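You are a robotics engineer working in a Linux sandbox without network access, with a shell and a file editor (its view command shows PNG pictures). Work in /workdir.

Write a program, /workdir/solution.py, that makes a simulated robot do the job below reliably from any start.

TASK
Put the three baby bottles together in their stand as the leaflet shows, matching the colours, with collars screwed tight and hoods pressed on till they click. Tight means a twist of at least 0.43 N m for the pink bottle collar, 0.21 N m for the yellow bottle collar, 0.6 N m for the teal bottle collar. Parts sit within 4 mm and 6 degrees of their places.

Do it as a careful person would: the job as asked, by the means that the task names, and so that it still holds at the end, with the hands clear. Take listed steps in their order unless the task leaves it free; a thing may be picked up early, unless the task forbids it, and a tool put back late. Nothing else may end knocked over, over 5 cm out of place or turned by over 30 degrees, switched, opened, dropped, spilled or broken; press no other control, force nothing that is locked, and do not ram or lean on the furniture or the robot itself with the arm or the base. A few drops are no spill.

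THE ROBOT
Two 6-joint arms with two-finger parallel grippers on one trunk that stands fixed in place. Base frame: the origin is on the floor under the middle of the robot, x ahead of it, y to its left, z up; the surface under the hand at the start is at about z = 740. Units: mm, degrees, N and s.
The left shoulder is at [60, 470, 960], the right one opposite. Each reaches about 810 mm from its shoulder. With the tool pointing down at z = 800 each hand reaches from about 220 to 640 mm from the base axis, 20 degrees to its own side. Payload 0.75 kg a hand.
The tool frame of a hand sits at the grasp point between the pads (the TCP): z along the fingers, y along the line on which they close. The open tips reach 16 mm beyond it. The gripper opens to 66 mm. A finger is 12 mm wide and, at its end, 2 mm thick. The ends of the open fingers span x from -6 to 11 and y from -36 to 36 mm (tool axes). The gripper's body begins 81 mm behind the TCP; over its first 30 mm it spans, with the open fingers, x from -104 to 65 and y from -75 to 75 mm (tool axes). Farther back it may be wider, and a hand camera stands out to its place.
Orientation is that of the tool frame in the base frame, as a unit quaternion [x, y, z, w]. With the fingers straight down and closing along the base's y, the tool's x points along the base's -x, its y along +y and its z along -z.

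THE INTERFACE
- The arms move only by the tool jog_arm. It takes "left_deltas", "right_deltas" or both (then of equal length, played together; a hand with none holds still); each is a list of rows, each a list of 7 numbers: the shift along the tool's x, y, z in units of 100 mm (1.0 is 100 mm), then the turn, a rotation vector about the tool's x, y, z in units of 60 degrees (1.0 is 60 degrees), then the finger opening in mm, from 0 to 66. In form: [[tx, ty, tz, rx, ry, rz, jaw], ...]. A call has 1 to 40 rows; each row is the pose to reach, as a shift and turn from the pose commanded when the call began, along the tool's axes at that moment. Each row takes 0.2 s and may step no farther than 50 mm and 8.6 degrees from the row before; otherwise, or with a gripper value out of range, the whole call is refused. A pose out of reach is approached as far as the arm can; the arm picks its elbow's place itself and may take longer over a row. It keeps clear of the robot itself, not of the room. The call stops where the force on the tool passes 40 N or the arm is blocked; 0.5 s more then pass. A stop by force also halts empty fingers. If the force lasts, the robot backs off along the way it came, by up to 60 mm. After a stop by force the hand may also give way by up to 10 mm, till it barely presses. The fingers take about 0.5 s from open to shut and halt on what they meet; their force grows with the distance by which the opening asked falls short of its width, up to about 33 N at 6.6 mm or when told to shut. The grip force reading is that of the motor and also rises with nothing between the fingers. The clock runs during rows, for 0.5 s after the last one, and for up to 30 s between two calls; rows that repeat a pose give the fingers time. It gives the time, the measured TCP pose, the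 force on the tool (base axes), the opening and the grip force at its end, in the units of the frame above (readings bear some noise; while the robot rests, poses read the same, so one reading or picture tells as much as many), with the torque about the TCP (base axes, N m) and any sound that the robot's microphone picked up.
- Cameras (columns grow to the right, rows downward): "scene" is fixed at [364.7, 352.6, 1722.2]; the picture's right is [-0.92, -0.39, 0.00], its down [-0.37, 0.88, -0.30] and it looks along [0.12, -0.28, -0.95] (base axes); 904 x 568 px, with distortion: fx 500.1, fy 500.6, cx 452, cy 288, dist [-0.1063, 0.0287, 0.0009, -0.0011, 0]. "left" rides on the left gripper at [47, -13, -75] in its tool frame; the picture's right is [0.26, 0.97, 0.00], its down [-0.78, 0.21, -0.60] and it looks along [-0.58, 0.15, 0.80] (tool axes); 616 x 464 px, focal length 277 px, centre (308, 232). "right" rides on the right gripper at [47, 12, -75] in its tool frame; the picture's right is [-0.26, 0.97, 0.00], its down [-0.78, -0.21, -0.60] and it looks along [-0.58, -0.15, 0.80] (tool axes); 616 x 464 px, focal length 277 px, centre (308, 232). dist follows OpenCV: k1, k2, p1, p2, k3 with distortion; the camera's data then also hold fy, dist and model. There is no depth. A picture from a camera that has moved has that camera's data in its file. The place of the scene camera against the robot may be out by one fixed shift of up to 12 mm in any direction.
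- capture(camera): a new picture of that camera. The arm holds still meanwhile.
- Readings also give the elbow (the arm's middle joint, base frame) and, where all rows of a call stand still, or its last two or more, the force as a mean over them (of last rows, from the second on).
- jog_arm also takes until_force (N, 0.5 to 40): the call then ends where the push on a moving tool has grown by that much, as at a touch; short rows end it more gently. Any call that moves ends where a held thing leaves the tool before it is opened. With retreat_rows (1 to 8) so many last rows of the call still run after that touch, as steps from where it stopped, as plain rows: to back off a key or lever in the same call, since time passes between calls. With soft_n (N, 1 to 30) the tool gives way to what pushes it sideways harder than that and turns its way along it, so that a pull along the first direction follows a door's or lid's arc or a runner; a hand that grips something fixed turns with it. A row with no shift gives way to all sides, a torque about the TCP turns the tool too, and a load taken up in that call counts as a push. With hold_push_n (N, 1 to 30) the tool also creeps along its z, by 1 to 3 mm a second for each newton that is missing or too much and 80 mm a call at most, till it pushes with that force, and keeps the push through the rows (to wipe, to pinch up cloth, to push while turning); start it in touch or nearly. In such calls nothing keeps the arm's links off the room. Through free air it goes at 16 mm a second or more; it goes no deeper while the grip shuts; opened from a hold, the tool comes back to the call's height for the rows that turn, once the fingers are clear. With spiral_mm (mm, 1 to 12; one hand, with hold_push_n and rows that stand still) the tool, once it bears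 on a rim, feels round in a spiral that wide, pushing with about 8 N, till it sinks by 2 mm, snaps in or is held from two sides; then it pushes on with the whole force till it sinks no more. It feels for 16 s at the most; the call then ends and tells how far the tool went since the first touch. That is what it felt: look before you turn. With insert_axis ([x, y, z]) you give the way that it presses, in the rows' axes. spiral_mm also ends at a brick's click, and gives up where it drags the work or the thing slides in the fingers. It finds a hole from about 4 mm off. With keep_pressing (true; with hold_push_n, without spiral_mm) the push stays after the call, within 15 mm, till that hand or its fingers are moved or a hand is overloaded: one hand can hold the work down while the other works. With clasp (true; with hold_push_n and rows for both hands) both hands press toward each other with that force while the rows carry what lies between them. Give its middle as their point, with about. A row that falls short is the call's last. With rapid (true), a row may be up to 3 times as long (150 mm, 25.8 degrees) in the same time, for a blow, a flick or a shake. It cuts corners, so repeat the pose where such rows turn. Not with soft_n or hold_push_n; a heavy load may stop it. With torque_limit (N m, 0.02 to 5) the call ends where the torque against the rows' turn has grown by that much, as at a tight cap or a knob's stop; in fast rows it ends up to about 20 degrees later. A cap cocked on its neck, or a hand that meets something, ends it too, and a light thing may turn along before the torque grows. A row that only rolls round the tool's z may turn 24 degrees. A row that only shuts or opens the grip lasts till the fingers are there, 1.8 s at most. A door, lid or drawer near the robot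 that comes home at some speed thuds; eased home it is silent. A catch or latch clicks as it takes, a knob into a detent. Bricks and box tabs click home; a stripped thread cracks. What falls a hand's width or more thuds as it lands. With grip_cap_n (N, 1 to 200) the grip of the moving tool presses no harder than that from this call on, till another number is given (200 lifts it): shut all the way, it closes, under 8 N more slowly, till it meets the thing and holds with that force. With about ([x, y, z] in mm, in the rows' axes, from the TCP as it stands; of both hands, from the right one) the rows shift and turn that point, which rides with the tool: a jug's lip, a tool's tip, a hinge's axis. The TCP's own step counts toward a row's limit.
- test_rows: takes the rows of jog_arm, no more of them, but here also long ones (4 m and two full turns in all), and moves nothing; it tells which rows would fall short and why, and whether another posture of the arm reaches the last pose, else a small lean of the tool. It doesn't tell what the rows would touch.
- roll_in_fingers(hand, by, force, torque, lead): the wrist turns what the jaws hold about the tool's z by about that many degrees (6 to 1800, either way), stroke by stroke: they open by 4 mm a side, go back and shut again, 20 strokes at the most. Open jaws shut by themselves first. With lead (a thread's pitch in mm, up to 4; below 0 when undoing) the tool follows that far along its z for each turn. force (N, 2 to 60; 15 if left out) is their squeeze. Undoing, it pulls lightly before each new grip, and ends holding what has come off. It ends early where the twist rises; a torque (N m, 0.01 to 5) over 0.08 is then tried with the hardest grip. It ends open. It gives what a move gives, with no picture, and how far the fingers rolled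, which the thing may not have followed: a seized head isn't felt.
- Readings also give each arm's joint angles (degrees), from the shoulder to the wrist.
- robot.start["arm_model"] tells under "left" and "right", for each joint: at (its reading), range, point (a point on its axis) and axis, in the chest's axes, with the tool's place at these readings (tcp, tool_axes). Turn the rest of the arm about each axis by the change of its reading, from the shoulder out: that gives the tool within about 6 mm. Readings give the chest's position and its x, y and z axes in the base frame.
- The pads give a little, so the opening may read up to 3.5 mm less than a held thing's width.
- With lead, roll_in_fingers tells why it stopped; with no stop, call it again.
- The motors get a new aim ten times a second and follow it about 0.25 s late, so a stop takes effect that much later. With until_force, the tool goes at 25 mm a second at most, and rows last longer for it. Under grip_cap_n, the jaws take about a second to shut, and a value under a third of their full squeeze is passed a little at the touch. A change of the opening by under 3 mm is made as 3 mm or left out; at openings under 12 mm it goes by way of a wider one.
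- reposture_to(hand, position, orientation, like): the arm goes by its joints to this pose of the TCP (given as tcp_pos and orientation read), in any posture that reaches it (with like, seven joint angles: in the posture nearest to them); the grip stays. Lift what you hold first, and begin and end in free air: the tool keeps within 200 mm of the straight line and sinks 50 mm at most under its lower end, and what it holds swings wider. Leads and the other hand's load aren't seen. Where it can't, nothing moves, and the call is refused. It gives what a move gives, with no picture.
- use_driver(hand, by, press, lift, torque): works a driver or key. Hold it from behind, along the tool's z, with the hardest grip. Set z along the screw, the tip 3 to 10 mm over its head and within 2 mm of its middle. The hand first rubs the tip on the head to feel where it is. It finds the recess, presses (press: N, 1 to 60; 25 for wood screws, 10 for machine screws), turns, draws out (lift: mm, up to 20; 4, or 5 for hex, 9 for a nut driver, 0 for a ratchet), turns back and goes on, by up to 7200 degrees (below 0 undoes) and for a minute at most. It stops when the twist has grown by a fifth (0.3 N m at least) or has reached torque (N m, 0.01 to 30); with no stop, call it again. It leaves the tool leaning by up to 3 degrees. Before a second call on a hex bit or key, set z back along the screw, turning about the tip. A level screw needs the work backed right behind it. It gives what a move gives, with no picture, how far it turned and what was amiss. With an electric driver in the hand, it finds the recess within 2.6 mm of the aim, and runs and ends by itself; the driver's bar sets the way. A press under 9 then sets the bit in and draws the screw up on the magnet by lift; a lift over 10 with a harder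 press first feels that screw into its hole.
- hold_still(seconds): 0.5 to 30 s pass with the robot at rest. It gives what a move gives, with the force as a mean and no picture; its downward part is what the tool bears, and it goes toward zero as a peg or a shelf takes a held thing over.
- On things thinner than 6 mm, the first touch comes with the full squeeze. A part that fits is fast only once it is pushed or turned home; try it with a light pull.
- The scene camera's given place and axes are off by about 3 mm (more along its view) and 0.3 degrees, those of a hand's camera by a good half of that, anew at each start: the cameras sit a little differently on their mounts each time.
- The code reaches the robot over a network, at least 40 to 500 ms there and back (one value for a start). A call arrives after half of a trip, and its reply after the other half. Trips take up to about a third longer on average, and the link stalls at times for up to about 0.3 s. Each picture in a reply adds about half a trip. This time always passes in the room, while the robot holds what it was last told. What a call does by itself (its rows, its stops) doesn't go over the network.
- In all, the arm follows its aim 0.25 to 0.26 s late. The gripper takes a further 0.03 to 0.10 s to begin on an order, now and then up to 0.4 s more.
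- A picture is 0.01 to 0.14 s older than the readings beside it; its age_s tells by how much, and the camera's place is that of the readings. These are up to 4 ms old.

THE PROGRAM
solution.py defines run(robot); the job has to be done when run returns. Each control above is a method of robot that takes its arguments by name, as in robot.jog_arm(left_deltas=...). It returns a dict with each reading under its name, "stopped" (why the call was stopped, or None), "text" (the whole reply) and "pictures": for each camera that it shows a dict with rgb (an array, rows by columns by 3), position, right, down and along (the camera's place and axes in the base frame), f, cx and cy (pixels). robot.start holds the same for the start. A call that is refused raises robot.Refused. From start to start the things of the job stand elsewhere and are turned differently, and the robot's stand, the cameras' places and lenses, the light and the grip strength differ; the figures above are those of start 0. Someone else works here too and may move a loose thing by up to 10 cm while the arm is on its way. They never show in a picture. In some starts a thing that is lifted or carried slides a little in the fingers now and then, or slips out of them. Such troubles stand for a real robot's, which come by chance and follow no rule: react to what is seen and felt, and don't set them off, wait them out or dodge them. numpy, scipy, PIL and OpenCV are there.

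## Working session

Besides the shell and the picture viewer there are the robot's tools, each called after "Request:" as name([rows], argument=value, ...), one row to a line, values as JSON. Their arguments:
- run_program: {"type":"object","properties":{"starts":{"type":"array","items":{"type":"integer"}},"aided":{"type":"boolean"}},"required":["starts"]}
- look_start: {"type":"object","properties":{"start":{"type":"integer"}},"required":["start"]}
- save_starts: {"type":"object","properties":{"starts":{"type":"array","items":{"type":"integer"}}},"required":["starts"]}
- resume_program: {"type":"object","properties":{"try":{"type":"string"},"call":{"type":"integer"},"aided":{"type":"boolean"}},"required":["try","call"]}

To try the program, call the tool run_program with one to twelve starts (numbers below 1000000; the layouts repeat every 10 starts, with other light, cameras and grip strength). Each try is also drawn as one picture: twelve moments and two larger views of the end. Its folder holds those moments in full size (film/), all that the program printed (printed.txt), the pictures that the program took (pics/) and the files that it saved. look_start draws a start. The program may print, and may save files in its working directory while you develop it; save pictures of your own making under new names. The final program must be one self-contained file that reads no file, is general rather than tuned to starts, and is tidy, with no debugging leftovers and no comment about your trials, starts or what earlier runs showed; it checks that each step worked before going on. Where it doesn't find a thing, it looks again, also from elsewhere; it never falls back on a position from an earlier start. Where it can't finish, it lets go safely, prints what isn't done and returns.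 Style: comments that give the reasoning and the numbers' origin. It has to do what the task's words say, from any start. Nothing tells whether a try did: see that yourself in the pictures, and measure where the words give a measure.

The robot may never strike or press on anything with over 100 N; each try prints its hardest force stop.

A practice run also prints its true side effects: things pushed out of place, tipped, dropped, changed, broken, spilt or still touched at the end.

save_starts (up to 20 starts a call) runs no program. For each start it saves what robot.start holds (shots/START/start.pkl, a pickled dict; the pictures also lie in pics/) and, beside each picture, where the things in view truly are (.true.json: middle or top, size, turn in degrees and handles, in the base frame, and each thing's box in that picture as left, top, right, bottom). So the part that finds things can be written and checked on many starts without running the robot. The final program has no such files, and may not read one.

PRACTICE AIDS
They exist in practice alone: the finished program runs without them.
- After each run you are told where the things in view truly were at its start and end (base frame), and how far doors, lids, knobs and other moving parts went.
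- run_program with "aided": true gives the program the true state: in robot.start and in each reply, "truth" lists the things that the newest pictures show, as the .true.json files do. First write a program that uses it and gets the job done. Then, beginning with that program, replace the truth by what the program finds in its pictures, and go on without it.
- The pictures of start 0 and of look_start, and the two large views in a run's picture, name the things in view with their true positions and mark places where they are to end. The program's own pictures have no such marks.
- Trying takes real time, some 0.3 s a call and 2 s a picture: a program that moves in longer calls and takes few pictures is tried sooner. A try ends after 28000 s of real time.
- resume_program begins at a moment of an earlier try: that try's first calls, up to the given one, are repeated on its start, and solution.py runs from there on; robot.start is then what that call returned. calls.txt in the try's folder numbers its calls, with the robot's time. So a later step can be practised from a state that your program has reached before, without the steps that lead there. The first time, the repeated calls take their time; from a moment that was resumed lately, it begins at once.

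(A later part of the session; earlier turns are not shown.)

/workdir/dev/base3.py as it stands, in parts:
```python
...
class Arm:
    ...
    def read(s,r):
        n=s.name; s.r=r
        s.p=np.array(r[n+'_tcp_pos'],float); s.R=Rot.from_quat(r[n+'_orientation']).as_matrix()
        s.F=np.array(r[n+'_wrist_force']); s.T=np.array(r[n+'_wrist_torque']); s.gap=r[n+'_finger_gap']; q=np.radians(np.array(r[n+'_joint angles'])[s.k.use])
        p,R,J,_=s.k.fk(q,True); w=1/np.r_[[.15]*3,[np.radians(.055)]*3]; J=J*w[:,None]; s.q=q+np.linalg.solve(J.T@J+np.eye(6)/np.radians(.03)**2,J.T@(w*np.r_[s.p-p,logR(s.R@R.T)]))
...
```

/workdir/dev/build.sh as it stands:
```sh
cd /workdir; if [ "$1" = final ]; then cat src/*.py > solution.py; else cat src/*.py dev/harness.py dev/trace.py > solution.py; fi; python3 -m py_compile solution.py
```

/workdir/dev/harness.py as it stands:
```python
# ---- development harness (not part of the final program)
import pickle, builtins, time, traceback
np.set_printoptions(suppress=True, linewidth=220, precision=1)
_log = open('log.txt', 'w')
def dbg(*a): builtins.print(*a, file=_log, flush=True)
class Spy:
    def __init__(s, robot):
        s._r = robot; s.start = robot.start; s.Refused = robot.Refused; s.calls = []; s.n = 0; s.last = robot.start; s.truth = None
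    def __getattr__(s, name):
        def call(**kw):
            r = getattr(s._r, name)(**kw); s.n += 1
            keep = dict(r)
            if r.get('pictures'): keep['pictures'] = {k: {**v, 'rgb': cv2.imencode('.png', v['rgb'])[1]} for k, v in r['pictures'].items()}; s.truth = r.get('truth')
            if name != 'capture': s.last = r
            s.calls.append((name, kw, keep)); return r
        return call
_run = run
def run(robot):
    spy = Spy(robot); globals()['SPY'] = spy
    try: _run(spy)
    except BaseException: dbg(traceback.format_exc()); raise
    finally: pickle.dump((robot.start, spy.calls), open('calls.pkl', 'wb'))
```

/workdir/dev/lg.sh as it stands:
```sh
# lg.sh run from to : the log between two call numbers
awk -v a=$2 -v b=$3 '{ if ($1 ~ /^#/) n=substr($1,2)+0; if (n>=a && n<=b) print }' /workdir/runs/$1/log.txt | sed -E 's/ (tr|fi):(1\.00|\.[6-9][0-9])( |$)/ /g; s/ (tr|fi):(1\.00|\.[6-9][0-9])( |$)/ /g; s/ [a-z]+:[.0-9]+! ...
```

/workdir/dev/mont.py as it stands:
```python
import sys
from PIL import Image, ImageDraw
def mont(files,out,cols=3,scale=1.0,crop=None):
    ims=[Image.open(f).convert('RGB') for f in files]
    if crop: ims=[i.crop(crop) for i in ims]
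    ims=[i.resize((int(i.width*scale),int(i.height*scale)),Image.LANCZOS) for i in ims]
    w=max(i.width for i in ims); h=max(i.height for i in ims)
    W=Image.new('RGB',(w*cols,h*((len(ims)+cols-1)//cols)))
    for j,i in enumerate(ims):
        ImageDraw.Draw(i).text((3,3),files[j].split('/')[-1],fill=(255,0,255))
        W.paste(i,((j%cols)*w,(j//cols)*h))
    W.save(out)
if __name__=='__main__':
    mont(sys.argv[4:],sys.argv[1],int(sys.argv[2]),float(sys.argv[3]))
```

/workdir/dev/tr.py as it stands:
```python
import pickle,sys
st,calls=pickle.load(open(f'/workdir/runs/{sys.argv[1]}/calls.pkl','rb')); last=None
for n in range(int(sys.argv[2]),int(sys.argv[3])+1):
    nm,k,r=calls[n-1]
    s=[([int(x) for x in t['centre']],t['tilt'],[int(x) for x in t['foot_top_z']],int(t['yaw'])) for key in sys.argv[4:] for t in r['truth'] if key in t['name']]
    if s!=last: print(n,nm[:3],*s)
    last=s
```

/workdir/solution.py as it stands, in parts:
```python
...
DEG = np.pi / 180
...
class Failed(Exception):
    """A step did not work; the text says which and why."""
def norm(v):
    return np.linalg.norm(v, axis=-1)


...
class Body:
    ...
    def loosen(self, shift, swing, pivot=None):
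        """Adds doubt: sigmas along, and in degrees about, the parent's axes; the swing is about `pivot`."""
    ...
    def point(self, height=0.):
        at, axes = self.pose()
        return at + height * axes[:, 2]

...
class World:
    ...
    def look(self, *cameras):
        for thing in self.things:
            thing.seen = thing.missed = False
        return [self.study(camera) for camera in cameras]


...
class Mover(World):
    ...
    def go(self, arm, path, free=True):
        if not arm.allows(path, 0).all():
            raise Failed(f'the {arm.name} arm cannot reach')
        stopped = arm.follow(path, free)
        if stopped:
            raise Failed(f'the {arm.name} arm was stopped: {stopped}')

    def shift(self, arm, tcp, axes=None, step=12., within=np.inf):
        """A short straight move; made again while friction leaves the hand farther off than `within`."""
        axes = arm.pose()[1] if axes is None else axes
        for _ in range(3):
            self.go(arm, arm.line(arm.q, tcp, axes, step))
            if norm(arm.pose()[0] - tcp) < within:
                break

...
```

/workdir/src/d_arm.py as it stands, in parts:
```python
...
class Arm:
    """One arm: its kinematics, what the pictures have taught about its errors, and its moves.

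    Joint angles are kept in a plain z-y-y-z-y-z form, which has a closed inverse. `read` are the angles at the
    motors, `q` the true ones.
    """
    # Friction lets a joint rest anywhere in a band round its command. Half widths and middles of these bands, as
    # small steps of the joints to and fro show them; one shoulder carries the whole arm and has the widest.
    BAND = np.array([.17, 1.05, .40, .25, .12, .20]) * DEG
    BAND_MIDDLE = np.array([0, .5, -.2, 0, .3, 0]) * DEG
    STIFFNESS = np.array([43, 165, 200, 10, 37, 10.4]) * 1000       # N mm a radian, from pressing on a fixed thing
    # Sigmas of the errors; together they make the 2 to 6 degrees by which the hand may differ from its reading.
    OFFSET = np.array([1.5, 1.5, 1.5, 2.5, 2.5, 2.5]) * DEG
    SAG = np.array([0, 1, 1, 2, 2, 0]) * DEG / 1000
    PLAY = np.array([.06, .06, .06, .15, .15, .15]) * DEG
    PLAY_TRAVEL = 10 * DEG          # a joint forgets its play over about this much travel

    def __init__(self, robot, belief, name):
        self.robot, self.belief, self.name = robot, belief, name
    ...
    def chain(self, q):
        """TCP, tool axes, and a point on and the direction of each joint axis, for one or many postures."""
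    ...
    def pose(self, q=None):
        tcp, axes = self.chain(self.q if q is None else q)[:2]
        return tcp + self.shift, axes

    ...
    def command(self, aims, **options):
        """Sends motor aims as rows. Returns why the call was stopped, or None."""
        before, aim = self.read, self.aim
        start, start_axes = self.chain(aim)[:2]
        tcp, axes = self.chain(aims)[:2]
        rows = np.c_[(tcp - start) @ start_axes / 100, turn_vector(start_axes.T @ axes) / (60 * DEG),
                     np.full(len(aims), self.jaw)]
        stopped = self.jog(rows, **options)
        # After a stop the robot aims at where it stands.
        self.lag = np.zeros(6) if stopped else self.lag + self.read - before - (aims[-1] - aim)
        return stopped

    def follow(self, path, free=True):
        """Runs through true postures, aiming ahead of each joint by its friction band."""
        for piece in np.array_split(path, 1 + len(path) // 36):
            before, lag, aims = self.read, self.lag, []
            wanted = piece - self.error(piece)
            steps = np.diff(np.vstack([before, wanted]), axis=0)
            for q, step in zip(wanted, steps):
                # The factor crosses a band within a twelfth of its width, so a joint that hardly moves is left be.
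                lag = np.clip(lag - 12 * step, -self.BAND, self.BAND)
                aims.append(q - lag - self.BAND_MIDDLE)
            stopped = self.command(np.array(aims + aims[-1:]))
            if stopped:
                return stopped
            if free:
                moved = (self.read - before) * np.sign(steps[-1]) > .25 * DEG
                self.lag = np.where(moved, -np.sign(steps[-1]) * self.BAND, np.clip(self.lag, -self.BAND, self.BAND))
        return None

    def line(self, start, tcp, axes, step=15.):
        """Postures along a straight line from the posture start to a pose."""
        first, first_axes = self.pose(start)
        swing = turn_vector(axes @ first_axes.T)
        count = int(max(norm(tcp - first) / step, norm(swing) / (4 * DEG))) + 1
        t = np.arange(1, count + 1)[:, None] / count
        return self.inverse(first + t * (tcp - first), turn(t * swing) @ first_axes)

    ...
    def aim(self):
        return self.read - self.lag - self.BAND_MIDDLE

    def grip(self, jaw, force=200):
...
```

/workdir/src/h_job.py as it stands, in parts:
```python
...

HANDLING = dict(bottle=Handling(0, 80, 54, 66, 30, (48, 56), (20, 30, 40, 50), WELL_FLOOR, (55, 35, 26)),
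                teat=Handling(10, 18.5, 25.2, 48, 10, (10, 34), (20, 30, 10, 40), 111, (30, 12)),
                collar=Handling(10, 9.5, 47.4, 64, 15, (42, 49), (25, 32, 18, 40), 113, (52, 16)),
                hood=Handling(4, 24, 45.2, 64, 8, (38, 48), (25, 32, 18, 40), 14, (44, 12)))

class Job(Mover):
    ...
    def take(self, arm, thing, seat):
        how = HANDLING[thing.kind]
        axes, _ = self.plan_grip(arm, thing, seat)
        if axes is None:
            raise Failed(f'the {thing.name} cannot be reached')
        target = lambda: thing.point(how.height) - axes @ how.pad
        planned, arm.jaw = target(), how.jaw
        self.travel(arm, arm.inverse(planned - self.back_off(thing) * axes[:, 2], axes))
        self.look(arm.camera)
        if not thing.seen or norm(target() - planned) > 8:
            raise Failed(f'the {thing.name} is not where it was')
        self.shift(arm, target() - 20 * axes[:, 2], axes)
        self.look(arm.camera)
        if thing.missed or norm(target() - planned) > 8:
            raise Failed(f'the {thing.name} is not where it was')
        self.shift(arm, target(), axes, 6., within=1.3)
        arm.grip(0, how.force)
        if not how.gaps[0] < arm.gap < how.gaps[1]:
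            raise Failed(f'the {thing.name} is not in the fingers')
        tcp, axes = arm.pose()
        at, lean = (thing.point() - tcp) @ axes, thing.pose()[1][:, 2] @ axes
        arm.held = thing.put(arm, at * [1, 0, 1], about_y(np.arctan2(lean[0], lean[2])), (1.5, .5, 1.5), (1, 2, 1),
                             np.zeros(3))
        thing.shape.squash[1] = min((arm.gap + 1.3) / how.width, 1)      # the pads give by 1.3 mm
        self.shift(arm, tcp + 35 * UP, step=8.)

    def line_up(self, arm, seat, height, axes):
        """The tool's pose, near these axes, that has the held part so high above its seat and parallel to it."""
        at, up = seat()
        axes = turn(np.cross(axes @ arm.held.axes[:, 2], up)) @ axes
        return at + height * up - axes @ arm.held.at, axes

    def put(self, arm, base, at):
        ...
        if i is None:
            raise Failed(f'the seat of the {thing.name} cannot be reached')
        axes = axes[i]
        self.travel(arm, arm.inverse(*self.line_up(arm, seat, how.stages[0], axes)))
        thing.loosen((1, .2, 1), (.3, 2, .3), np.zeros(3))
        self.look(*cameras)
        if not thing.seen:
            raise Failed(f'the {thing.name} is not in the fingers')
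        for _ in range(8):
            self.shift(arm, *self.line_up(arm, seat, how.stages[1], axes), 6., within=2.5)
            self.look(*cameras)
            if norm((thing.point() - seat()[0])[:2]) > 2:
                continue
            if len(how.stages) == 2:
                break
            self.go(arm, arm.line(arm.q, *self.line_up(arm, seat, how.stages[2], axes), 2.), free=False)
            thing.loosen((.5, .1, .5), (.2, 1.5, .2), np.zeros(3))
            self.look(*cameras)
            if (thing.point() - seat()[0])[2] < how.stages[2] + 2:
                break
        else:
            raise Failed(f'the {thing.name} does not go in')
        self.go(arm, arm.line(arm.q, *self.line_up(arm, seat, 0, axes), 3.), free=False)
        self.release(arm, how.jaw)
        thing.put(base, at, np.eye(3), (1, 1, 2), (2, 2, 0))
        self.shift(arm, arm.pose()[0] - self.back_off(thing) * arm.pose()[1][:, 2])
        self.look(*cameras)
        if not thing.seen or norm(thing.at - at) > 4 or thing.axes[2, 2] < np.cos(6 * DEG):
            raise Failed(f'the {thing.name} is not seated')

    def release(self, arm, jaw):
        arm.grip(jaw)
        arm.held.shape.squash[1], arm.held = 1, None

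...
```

```bash
cd /workdir && python3 - <<'E'
p='src/h_job.py'; s=open(p).read()
s=s.replace("WELL_FLOOR, (55, 35, 26))","WELL_FLOOR, (55, 33, 12))").replace("111, (30, 12))","111, (30, 12, 3))").replace("113, (52, 16))","113, (52, 14, 3.5))").replace("14, (44, 12))","14, (44, 13, 8.5))")
a=s.index("        for _ in range(8):\n            self.shift(arm, *self.line_up(arm, seat, how.stages[1]"); b=s.index("        self.release(arm, how.jaw)")
s=s[:a]+'''        offset = lambda: thing.point() - seat()[0]
        for _ in range(8):
            self.shift(arm, *self.line_up(arm, seat, how.stages[1], axes), 6., within=3.)
            self.look(*cameras)
            if norm(offset()[:2]) > 3:
                continue
            stalls = 0
            while stalls < 2 and offset()[2] > 1:
                height = offset()[2]
                self.go(arm, arm.line(arm.q, *self.line_up(arm, seat, max(height - 6, -1), axes), 3.), free=False)
                stalls = stalls + 1 if height - offset()[2] < 2 else 0
            thing.loosen((.7, .1, .7), (.2, 2, .2), np.zeros(3))
            self.look(*cameras)
            if offset()[2] < how.stages[2] and thing.pose()[1][2, 2] > np.cos(6 * DEG):
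                break
        else:
            raise Failed(f'the {thing.name} does not go in')
'''+s[b:]
s=s.replace("self.shift(arm, target(), axes, 6., within=1.3)","self.shift(arm, target(), axes, 6., within=2.2)")
open(p,'w').write(s)
p='src/d_arm.py'; s=open(p).read()
s=s.replace("""    BAND = np.array([.17, 1.05, .40, .25, .12, .20]) * DEG
    BAND_MIDDLE = np.array([0, .5, -.2, 0, .3, 0]) * DEG
""","""    BAND = np.array([[.17, .45, .40, .25, .12, .20], [0, 1.4, 0, 0, 0, 0]]) * DEG
    BAND_MIDDLE = np.array([[0, 0, 0, 0, 0, 0], [0, 3.3, -1.7, 0, 1.6, 0]]) * DEG
""")
s=s.replace("""                lag = np.clip(lag - 12 * step, -self.BAND, self.BAND)
                aims.append(q - lag - self.BAND_MIDDLE)
""","""                band, middle = self.band(q)
                lag = np.clip(lag - 12 * step, -band, band)
                aims.append(q - lag - middle)
""")
s=s.replace("np.where(moved, -np.sign(steps[-1]) * self.BAND, np.clip(self.lag, -self.BAND, self.BAND))","np.where(moved, -np.sign(steps[-1]) * band, np.clip(self.lag, -band, band))")
s=s.replace("""        return self.read - self.lag - self.BAND_MIDDLE
""","""        return self.read - self.lag - self.band(self.read)[1]

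    def band(self, q):
        load = [1, norm((self.chain(q)[0] - self.shoulder)[:2]) / 1000]
        return load @ self.BAND, load @ self.BAND_MIDDLE
""")
s=s.replace("""        before, aim = self.read, self.aim
""","""        aim = self.aim
""")
s=s.replace("self.lag + self.read - before - (aims[-1] - aim)","self.read - aims[-1] - self.band(self.read)[1]")
open(p,'w').write(s)
E
sh dev/build.sh; echo "TIGHT['yellow']=.75" >> solution.py
```

```text
(no output)
```

Request:
run_program(starts=[0,1], aided=true)

```text
start 0: the program crashed; ended at 321 s after 198 calls; force stops 0; side effects: feeder collar pink is still touched; picture: runs/018_start0/film.png
truly, at the start (base frame, mm): wooden bottle stand middle [478.0, 73.0, 758.0], turned -101.0 degrees; pink baby bottle middle [553.0, 382.0, 804.0], turned -97.0 degrees; bottle teat middle [458.0, 309.0, 766.0], turned -97.0 degrees; yellow baby bottle middle [637.0, 372.0, 804.0], turned -72.0 degrees; bottle teat middle [543.0, 299.0, 766.0], turned -97.0 degrees; teal baby bottle middle [468.0, 392.0, 804.0], turned -47.0 degrees; bottle teat middle [627.0, 289.0, 766.0], turned -97.0 degrees; pink bottle collar middle [605.0, -228.0, 755.0], turned -110.0 degrees; pink bottle hood middle [418.0, -244.0, 766.0], turned -110.0 degrees; yellow bottle collar middle [445.0, -169.0, 755.0], turned -110.0 degrees; yellow bottle hood middle [497.0, -274.0, 766.0], turned -110.0 degrees; teal bottle collar middle [525.0, -199.0, 755.0], turned -110.0 degrees; teal bottle hood middle [577.0, -303.0, 766.0], turned -110.0 degrees; drying tray middle [548.0, 342.0, 747.0], turned -97.0 degrees; drying tray middle [511.0, -236.0, 747.0], turned -110.0 degrees
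truly, at the end (base frame, mm): wooden bottle stand middle [346.0, 89.0, 758.0], turned -11.0 degrees; pink baby bottle middle [260.0, 105.0, 805.0], turned -147.0 degrees; bottle teat middle [432.0, 72.0, 878.0], turned -151.0 degrees; yellow baby bottle middle [346.0, 87.0, 805.0], turned -40.0 degrees; bottle teat middle [346.0, 88.0, 878.0], turned -131.0 degrees; teal baby bottle middle [432.0, 71.0, 805.0], turned -82.0 degrees; bottle teat middle [260.0, 104.0, 878.0], turned -141.0 degrees; pink bottle collar middle [607.0, -228.0, 791.0], turned -110.0 degrees; pink bottle hood middle [418.0, -244.0, 766.0], turned -110.0 degrees; yellow bottle collar middle [445.0, -169.0, 755.0], turned -110.0 degrees; yellow bottle hood middle [497.0, -274.0, 766.0], turned -110.0 degrees; teal bottle collar middle [525.0, -199.0, 755.0], turned -110.0 degrees; teal bottle hood middle [577.0, -303.0, 766.0], turned -110.0 degrees; drying tray middle [511.0, -236.0, 747.0], turned -110.0 degrees; leaflet middle [867.0, -93.0, 873.0], turned -106.0 degrees; drying tray middle [548.0, 342.0, 747.0], turned -97.0 degrees
Traceback (most recent call last):
  File "solution.py", line 1491, in run
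    try: _run(spy)
         ~~~~^^^^^
  File "solution.py", line 1469, in run
    Job(robot).run()
    ~~~~~~~~~~~~~~^^
  File "solution.py", line 1455, in run
    self.fit_parts(self.right, {self.collars[c]: (self.bottles[c], 113 * UP) for c in COLOURS})
    ~~~~~~~~~~~~~~^^^^^^^^^^^^^^^^^^^^^^^^^^^^^^^^^^^^^^^^^^^^^^^^^^^^^^^^^^^^^^^^^^^^^^^^^^^^^
  File "solution.py", line 1381, in fit_parts
    self.put(arm, *seats.pop(thing))
    ~~~~~~~~^^^^^^^^^^^^^^^^^^^^^^^^
  File "solution.py", line 1544, in g
    try: return f(s, *a, **k)
                ~^^^^^^^^^^^^
  File "solution.py", line 1341, in put
    self.travel(arm, arm.inverse(*self.line_up(arm, seat, how.stages[0], axes)))
    ~~~~~~~~~~~^^^^^^^^^^^^^^^^^^^^^^^^^^^^^^^^^^^^^^^^^^^^^^^^^^^^^^^^^^^^^^^^^
  File "solution.py", line 1049, in travel
    return self.go(arm, path)
           ~~~~~~~^^^^^^^^^^^
  File "solution.py", line 1055, in go
    stopped = arm.follow(path, free)
  File "solution.py", line 512, in follow
    stopped = self.command(np.array(aims + aims[-1:]))
  File "solution.py", line 496, in command
    stopped = self.jog(rows, **options)
  File "solution.py", line 1532, in jog
    r = _jog(s, rows, **o); at, ax = s.pose()
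  File "solution.py", line 485, in jog
    self.note(self.robot.jog_arm(**{f'{self.name}_deltas': np.asarray(rows, float).tolist()}, **options))
              ~~~~~~~~~~~~~~~~~~^^^^^^^^^^^^^^^^^^^^^^^^^^^^^^^^^^^^^^^^^^^^^^^^^^^^^^^^^^^^^^^^^^^^^^^^
  File "solution.py", line 1482, in call
    r = getattr(s._r, name)(**kw); s.n += 1
Refused: row 24 steps farther than a row can; nothing moved

start 1: the program ran to its end; ended at 737 s after 420 calls; force stops 0; side effects: none; picture: runs/018_start1/film.png
truly, at the start (base frame, mm): wooden bottle stand middle [504.0, 103.0, 758.0], turned -75.0 degrees; pink baby bottle middle [676.0, 413.0, 804.0], turned -104.0 degrees; bottle teat middle [574.0, 351.0, 766.0], turned -104.0 degrees; yellow baby bottle middle [759.0, 393.0, 804.0], turned -79.0 degrees; bottle teat middle [657.0, 331.0, 766.0], turned -104.0 degrees; teal baby bottle middle [594.0, 433.0, 804.0], turned -54.0 degrees; bottle teat middle [739.0, 311.0, 766.0], turned -104.0 degrees; pink bottle collar middle [518.0, -113.0, 755.0], turned -101.0 degrees; pink bottle hood middle [337.0, -160.0, 766.0], turned -101.0 degrees; yellow bottle collar middle [351.0, -82.0, 755.0], turned -101.0 degrees; yellow bottle hood middle [420.0, -176.0, 766.0], turned -101.0 degrees; teal bottle collar middle [435.0, -97.0, 755.0], turned -101.0 degrees; teal bottle hood middle [504.0, -192.0, 766.0], turned -101.0 degrees; drying tray middle [667.0, 374.0, 747.0], turned -104.0 degrees; drying tray middle [427.0, -137.0, 747.0], turned -101.0 degrees
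truly, at the end (base frame, mm): wooden bottle stand middle [349.0, 93.0, 758.0], turned -11.0 degrees; pink baby bottle middle [261.0, 111.0, 805.0], turned -160.0 degrees; bottle teat middle [435.0, 77.0, 878.0], turned -149.0 degrees; yellow baby bottle middle [348.0, 92.0, 805.0], turned -178.0 degrees; bottle teat middle [347.0, 91.0, 878.0], turned -151.0 degrees; teal baby bottle middle [436.0, 76.0, 805.0], turned -100.0 degrees; bottle teat middle [262.0, 111.0, 878.0], turned 172.0 degrees; pink bottle collar middle [261.0, 111.0, 863.0], turned -81.0 degrees; pink bottle hood middle [337.0, -160.0, 766.0], turned -101.0 degrees; yellow bottle collar middle [348.0, 92.0, 863.0], turned -157.0 degrees; yellow bottle hood middle [420.0, -176.0, 766.0], turned -101.0 degrees; teal bottle collar middle [436.0, 76.0, 863.0], turned -144.0 degrees; teal bottle hood middle [504.0, -192.0, 766.0], turned -101.0 degrees; drying tray middle [427.0, -137.0, 747.0], turned -101.0 degrees; leaflet middle [845.0, -91.0, 873.0], turned -95.0 degrees
Not done: the pink hood is not where it was
```

```bash
cd /workdir && grep -n "^==" runs/018_start1/log.txt | tail -12 | tr '\n' ';'; echo; sh dev/lg.sh 018_start1 268 420 150 | sed -E 's/ (te|ph|yh|th):[.0-9]+( |$)/ /g; s/ [0-9.]+s / /; s/ tr:[^ ]*//; s/stopped in row.*(RTz)/STOP \1/; s/ t=[0-9]+//' | awk '/n=1 /{printf "%s %s %s %s| ", $5,$7,$NF,($0~/heard/)?"HEARD":""; next} {print}' | sed -E 's/T\([^,]*,[^,]*,([^)]*)\)/T\1/g' | head -90
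```

```text
210:== watch left #193;212:== take right pink collar pink collar #194;220:== put right pink bottle pink collar #201;246:== take right yellow collar yellow collar #226;254:== put right yellow bottle yellow collar #233;269:== take right teal collar teal collar #247;277:== put right teal bottle teal collar #254;295:== tighten pink pink hood #271;337:== tighten yellow yellow hood #312;386:== tighten teal teal hood #360;444:== watch left #417;446:== take right pink hood pink hood #418;
#268 R n=6 (419.9,44.5,926.7) q6=3 F(7,11,-1) T0.02 gap 64.2 
#269 look right tc:.94(-0.1,-3.1,-0.5) yc:.79 tb:.68(-0.7,-3.6,-0.9) te:.93 st:.83(-1.2,-2.1,-0.2)
#270 look left st:.99(-1.2,-2.1,-0.2) pc:.93 yc:.92 yb:.91 tb:.92(-0.7,-3.6,-0.9) tc:.91(-0.2,-3.2,-0.4) pb:.95 yh:.97 te:.73 
#271 R n=28 (302.3,-498.9,1022.6) q6=4 F(6,1,1) T0.00 gap 64.2 
== tighten pink pink hood #271
#272 L n=31 (265.7,104.9,926.0) q6=-127 F(-3,7,-0) T0.00 gap 61.9 
#273 R n=36 (264.6,27.9,850.7) q6=23 F(-4,-5,4) T-0.16 gap 64.2 
#274 look right yb:.88 pb:.82(-1.2,-3.0,-0.4) pc:.83(-1.2,-2.9,0.3)(-1.2,-2.1,-0.2) tb:.89 tc:.76
#275 R n=12 (261.7,101.8,805.6) q6=24 F(-3,-7,5) T0.13 gap 64.2 
#276 R n=2 (263.3,102.4,801.8) q6=24 F(-4,-6,4) T0.03 gap 64.2 
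#277 R n=3 (263.3,102.5,801.5) q6=24 F(-4,-7,5) T0.01 gap 51.7 cap200 
#278 look left pc:.90(-1.4,-2.1,0.3) yc:.96 yb:.70 tb:.87(-1.8,-2.5,-0.3) st:.76(-1.3,-1.8,-0.2) te:.74 tc:1.00
#279 look right pb:.38!254/1(-1.8,-2.5,-0.3) pc:.45!151/1(-1.4,-2.1,0.3)
#280 L n=8 (262.7,105.0,880.2) q6=-128 F(0,-2,2) T0.06 gap 61.9 RTz 0.03
#281 L n=2 (263.9,105.9,875.8) q6=-127 F(0,-2,3) T0.06 gap 61.9 RTz 0.01
#282 L n=3 (264.1,106.0,875.8) q6=-127 F(-2,2,3) T0.01 gap 45.0 cap200 RTz -0.01
#283 L n=38 (263.9,105.7,874.6) q6=62 F(1,-2,2) T0.03 gap 45.0 {'torque_limit': 0.12} RTz -0.03
#284 L n=18 (263.9,105.8,873.6) q6=152 F(-0,-1,3) T0.10 gap 45.0 {'torque_limit': 0.12} RTz 0.02
#285 L n=3 (263.8,106.2,873.6) q6=153 F(-2,1,1) T-0.03 gap 61.9 cap200 RTz 0.00
#286 L n=15 (264.1,107.3,873.2) q6=-130 F(-0,2,1) T0.00 gap 61.9 RTz -0.03
#287 look left pc:.88(-1.9,-2.3,-0.3) yb:.59!153/2 pb:.53!120/1(-1.2,-2.2,-0.3) st:.46!126/1(-0.9,-1.5,-0.2) yc:.96
#288 look right pb:.39!254/1(-1.5,-2.8,-0.3) pc:.64(-2.2,-2.9,-0.1)
#289 L n=2 (262.7,106.0,873.3) q6=-128 F(-3,5,0) T0.02 gap 61.9 RTz -0.03
#290 L n=2 (263.4,105.8,872.6) q6=-127 F(-4,6,1) T0.05 gap 61.9 RTz -0.02
#291 L n=2 (264.0,102.8,874.5) q6=-128 F(-2,4,-1) T-0.07 gap 61.9 RTz -0.01
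#292 L n=3 (263.1,102.6,874.6) q6=-128 F(-2,4,1) T0.02 gap 46.0 cap200 RTz -0.07
#293 L n=38 (265.8,105.5,874.1) q6=62 F(-2,6,-0) T0.05 gap 46.0 {'torque_limit': 0.12} RTz -0.08
#294 L n=19 (265.2,104.5,873.8) q6=152 F(-2,5,-0) T0.11 gap 46.0 {'torque_limit': 0.12} RTz -0.03
#295 L n=3 (265.5,104.2,874.2) q6=152 F(-2,4,-0) T0.04 gap 61.9 cap200 RTz 0.04
#296 L n=15 (265.1,101.0,876.0) q6=-129 F(2,-2,1) T0.01 gap 61.9 RTz 0.00
#297 look left pc:.84(-1.7,-3.4,-1.4) st:.50!407/4(-2.9,-2.1,-0.2) pb:.52!132/1(-2.5,-3.7,-1.3) yb:.60 yc:.94(238.8,508.4,-0.6)
#298 look right pb:.37!256/1(-2.4,-3.8,-1.3) pc:.70(-1.7,-3.5,-1.5)
#299 L n=2 (262.0,105.3,869.8) q6=-127 F(4,-8,-1) T-0.01 gap 61.9 RTz 0.07
#300 L n=2 (263.9,105.7,872.7) q6=-128 F(1,-5,-3) T0.00 gap 61.9 RTz 0.02
#301 L n=2 (261.8,104.8,871.5) q6=-128 F(-3,6,-0) T-0.02 gap 61.9 RTz 0.03
#302 L n=3 (261.8,105.0,871.7) q6=-128 F(-2,6,-0) T0.01 gap 46.3 cap200 RTz -0.01
#303 L n=38 (265.3,106.3,870.0) q6=47 F(-2,1,0) T-0.11 gap 46.3 {'torque_limit': 0.12} stopped in row 36 (left hand): the torque g
q6=47 T0.29 -0.17 | q6=48 T0.48 -0.29 | q6=49 T0.70 -0.58 | #307 L n=3 (265.8,106.7,870.2) q6=51 F(1,-1,-0) T0.03 gap 62.1 cap200 RTz -0.02
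#308 L n=6 (262.8,106.6,920.9) q6=51 F(2,0,-4) T0.00 gap 62.1 RTz -0.04
#309 R n=3 (264.5,103.4,802.1) q6=26 F(1,2,-1) T-0.04 gap 65.8 cap200 
#310 look left pc:.91(-2.5,-3.1,0.2) yc:.95 yb:.86 tb:.88 pb:.75(-1.8,-3.1,-0.5) te:.82 st:.91(-2.6,-2.7,-0.2) tc:1.00 ph:.92(-1.6,-3.6,0.
#311 look right pb:.43!257/3(-1.5,-2.9,-0.5) pc:.65(-2.1,-2.8,0.2)
#312 R n=9 (268.4,34.6,857.4) q6=24 F(3,5,-6) T-0.07 gap 65.8 
== tighten yellow yellow hood #312
#313 L n=21 (307.4,91.9,955.1) q6=-44 F(-5,7,-1) T-0.02 gap 62.1 
#314 L n=20 (348.3,90.0,921.5) q6=-128 F(-4,4,1) T0.00 gap 62.1 
#315 R n=5 (337.6,16.5,848.4) q6=17 F(1,1,1) T0.06 gap 65.8 
#316 look right pb:.85 tb:.91 yb:.91(-1.8,-4.0,-0.7) st:.93(-2.4,-2.7,-0.3) yc:.87(-1.9,-3.3,0.0) pc:.81 
#317 R n=12 (349.3,80.5,800.7) q6=18 F(-4,-6,4) T0.11 gap 65.8 
#318 R n=2 (348.7,85.0,802.1) q6=18 F(-4,-6,4) T0.09 gap 65.8 
#319 R n=3 (349.1,85.5,802.1) q6=18 F(-3,-6,4) T0.05 gap 51.7 cap200 
#320 look left yc:.96(-2.9,-3.0,-0.1) tc:.90 pc:.86 tb:.35!182/1 pb:.70 st:.56!293/2(-3.1,-2.2,-0.3) yb:.76(-3.1,-3.6,-0.8) te:.92 
#321 look right yb:.47!253/2(-3.1,-3.6,-0.8) yc:.39!168/1(-2.9,-3.0,-0.1)
#322 L n=7 (346.9,88.2,875.1) q6=-128 F(2,-1,3) T0.01 gap 62.1 RTz 0.04
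#323 L n=2 (349.7,85.4,877.3) q6=-128 F(-5,7,0) T-0.06 gap 62.1 RTz 0.00
#324 L n=2 (348.5,89.5,873.5) q6=-128 F(4,-8,-2) T0.05 gap 62.1 RTz 0.05
#325 L n=3 (349.6,90.6,873.7) q6=-127 F(4,-4,0) T-0.02 gap 45.2 cap200 RTz 0.03
#326 L n=38 (348.5,90.7,873.2) q6=62 F(2,-5,-2) T0.06 gap 45.2 {'torque_limit': 0.12} RTz -0.05
#327 L n=19 (348.0,90.7,873.3) q6=152 F(-0,-2,-4) T0.04 gap 45.2 {'torque_limit': 0.12} RTz -0.11
#328 L n=3 (347.9,92.3,873.8) q6=153 F(-1,1,-3) T0.03 gap 62.1 cap200 RTz 0.00
#329 L n=15 (348.5,91.8,873.9) q6=-129 F(1,-3,-2) T-0.01 gap 62.1 RTz 0.04
#330 look left yc:.80(-2.1,-3.6,-0.7) pb:.65(-0.9,-5.0,-0.3) tb:.46!198/1 pc:.77 yb:.81(-2.4,-4.4,-2.8) tc:.74 st:.39!293/3(-1.5,-3.2,-0.3
#331 look right yb:.45!256/2(-2.1,-4.8,-2.8) yc:.65(-1.8,-4.0,-0.8)(-0.6,-5.4,-0.3)
#332 L n=2 (347.5,89.6,874.2) q6=-128 F(-1,3,1) T0.00 gap 62.1 RTz 0.04
#333 L n=2 (349.4,89.5,876.7) q6=-127 F(-5,7,0) T0.02 gap 62.1 RTz 0.02
#334 L n=2 (348.9,87.6,876.2) q6=-128 F(-3,5,2) T0.01 gap 62.1 RTz 0.00
#335 L n=3 (349.1,87.0,876.3) q6=-128 F(-2,3,1) T-0.01 gap 46.3 cap200 RTz 0.04
#336 L n=38 (352.1,89.7,874.1) q6=62 F(-0,5,-0) T0.04 gap 46.3 {'torque_limit': 0.12} RTz -0.06
#337 L n=19 (351.0,87.8,873.3) q6=152 F(-0,1,-0) T0.06 gap 46.3 {'torque_limit': 0.12} RTz -0.08
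#338 L n=3 (350.5,87.2,873.1) q6=152 F(1,-1,2) T0.02 gap 62.1 cap200 RTz 0.04
#339 L n=15 (349.7,85.3,875.0) q6=-129 F(-0,-1,1) T0.01 gap 62.1 RTz 0.03
#340 look left yc:.83(-1.4,-3.7,-1.0) st:.63(-2.5,-3.1,-0.3) tb:.51!189/2 pb:.64(-0.9,-4.9,-0.3) pc:.81 yb:.82(-1.4,-4.3,-1.8) tc:.79 
#341 look right yb:.47!255/2(-1.4,-4.4,-1.8) yc:.71(-1.3,-3.9,-0.7)(-0.9,-5.1,-0.2)
#342 L n=2 (349.4,88.8,871.4) q6=-127 F(6,-9,-1) T0.03 gap 62.1 RTz 0.06
#343 L n=3 (349.1,89.2,871.2) q6=-127 F(0,-2,0) T-0.01 gap 46.0 cap200 RTz -0.04
#344 L n=38 (348.7,89.8,870.6) q6=60 F(-2,4,-1) T-0.25 gap 46.0 {'torque_limit': 0.12} stopped in row 38 (left hand): the torque g
q6=60 T0.07 -0.04 | q6=60 T0.47 -0.37 | q6=62 T0.36 -0.31 | q6=63 T0.62 -0.52 | q6=63 T0.83 -0.72 | q6=65 T0.77 -0.63 | q6=67 T0.75 -0.63 | q6=67 T0.88 -0.72 | q6=69 T0.92 -0.83 | q6=70 T1.02 -0.82 | #355 L n=3 (350.3,89.5,870.8) q6=74 F(1,-0,0) T0.02 gap 61.9 cap200 RTz -0.08
#356 L n=6 (349.1,87.6,923.8) q6=73 F(2,-2,-4) T0.01 gap 61.9 RTz -0.01
#357 R n=3 (346.3,88.9,803.1) q6=18 F(2,1,-1) T0.07 gap 65.5 cap200 
#358 look left tc:.93 yc:.90(-2.1,-3.7,-0.7) tb:.72 pb:.80 pc:.91 yb:.77(-1.9,-3.0,-0.9) te:.93 st:.77(-2.7,-3.0,-0.3) 
#359 look right yb:.50!259/2(-2.2,-2.8,-0.8) yc:.44!210/2(-2.4,-3.4,-0.6) tc:.61
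#360 R n=9 (332.9,18.2,858.4) q6=17 F(4,6,-6) T-0.09 gap 65.5 
== tighten teal teal hood #360
#361 L n=22 (395.8,75.0,955.4) q6=-30 F(-8,9,-2) T-0.01 gap 61.9 
#362 L n=22 (435.5,72.1,925.5) q6=-128 F(10,-12,1) T0.01 gap 61.9 
#363 R n=6 (420.2,1.1,847.6) q6=28 F(-6,-5,4) T0.03 gap 65.5 
#364 look right tb:.91(-1.7,-3.3,-0.9) yb:.90 tc:.90(-1.3,-2.9,-0.3) st:.96(-3.0,-2.7,-0.3) yc:.99 pc:.97 pb:.69
#365 R n=12 (435.6,68.9,799.0) q6=31 F(-5,-7,4) T0.04 gap 65.5 
#366 R n=2 (433.6,69.1,802.7) q6=30 F(6,6,-6) T0.00 gap 65.5 
#367 R n=3 (433.1,69.0,802.9) q6=29 F(5,6,-1) T0.08 gap 51.7 cap200 
```

```bash
cd /workdir && grep -c heard runs/018_start1/log.txt; python3 dev/tr.py 018_start1 343 356 "yellow bottle collar" "yellow baby" | tr '\n' ' '; echo; tail -4 runs/018_start1/log.txt | cut -c1-250; python3 dev/mont.py tmp/a.png 3 .9 runs/018_start1/ov/{297,298,320,330,321,420}.jpg
```

```text
0
343 jog ([351, 93, 865], 0, [855, 876], 40) ([351, 93, 806], 0, [747, 865], -172) 344 jog ([351, 94, 865], 0, [854, 875], -147) ([350, 94, 807], 0, [747, 866], -172) 347 jog ([351, 94, 865], 0, [854, 875], -150) ([350, 94, 807], 0, [747, 866], -172) 348 jog ([350, 94, 865], 0, [854, 875], -150) ([350, 94, 807], 0, [747, 866], -172) 349 jog ([351, 94, 865], 0, [854, 875], -151) ([350, 94, 807], 0, [747, 866], -173) 350 jog ([351, 94, 865], 1, [854, 875], -152) ([350, 93, 807], 1, [747, 866], -174) 351 jog ([350, 93, 865], 1, [854, 875], -154) ([350, 93, 807], 1, [747, 866], -175) 352 jog ([350, 93, 865], 1, [854, 875], -155) ([350, 93, 807], 1, [747, 866], -176) 353 jog ([351, 93, 865], 1, [854, 876], -156) ([350, 92, 807], 1, [747, 866], -177) 354 jog ([351, 93, 865], 1, [854, 876], -157) ([350, 92, 807], 1, [747, 866], -178) 355 jog ([350, 92, 865], 1, [854, 875], -157) ([350, 92, 807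], 1, [747, 866], -178) 
== take right pink hood pink hood #418
#419 R t=737 n=33 (477.3,-141.5,875.7) q6=-50 F(2,3,-4) T(0.06,-0.13,0.05) gap 65.8    
#420 look right 0.2s fi:.98 fi:.89 tr:1.00 tr:1.00(238.5,508.4,-0.6)
!! FAILED take the pink hood is not where it was
```

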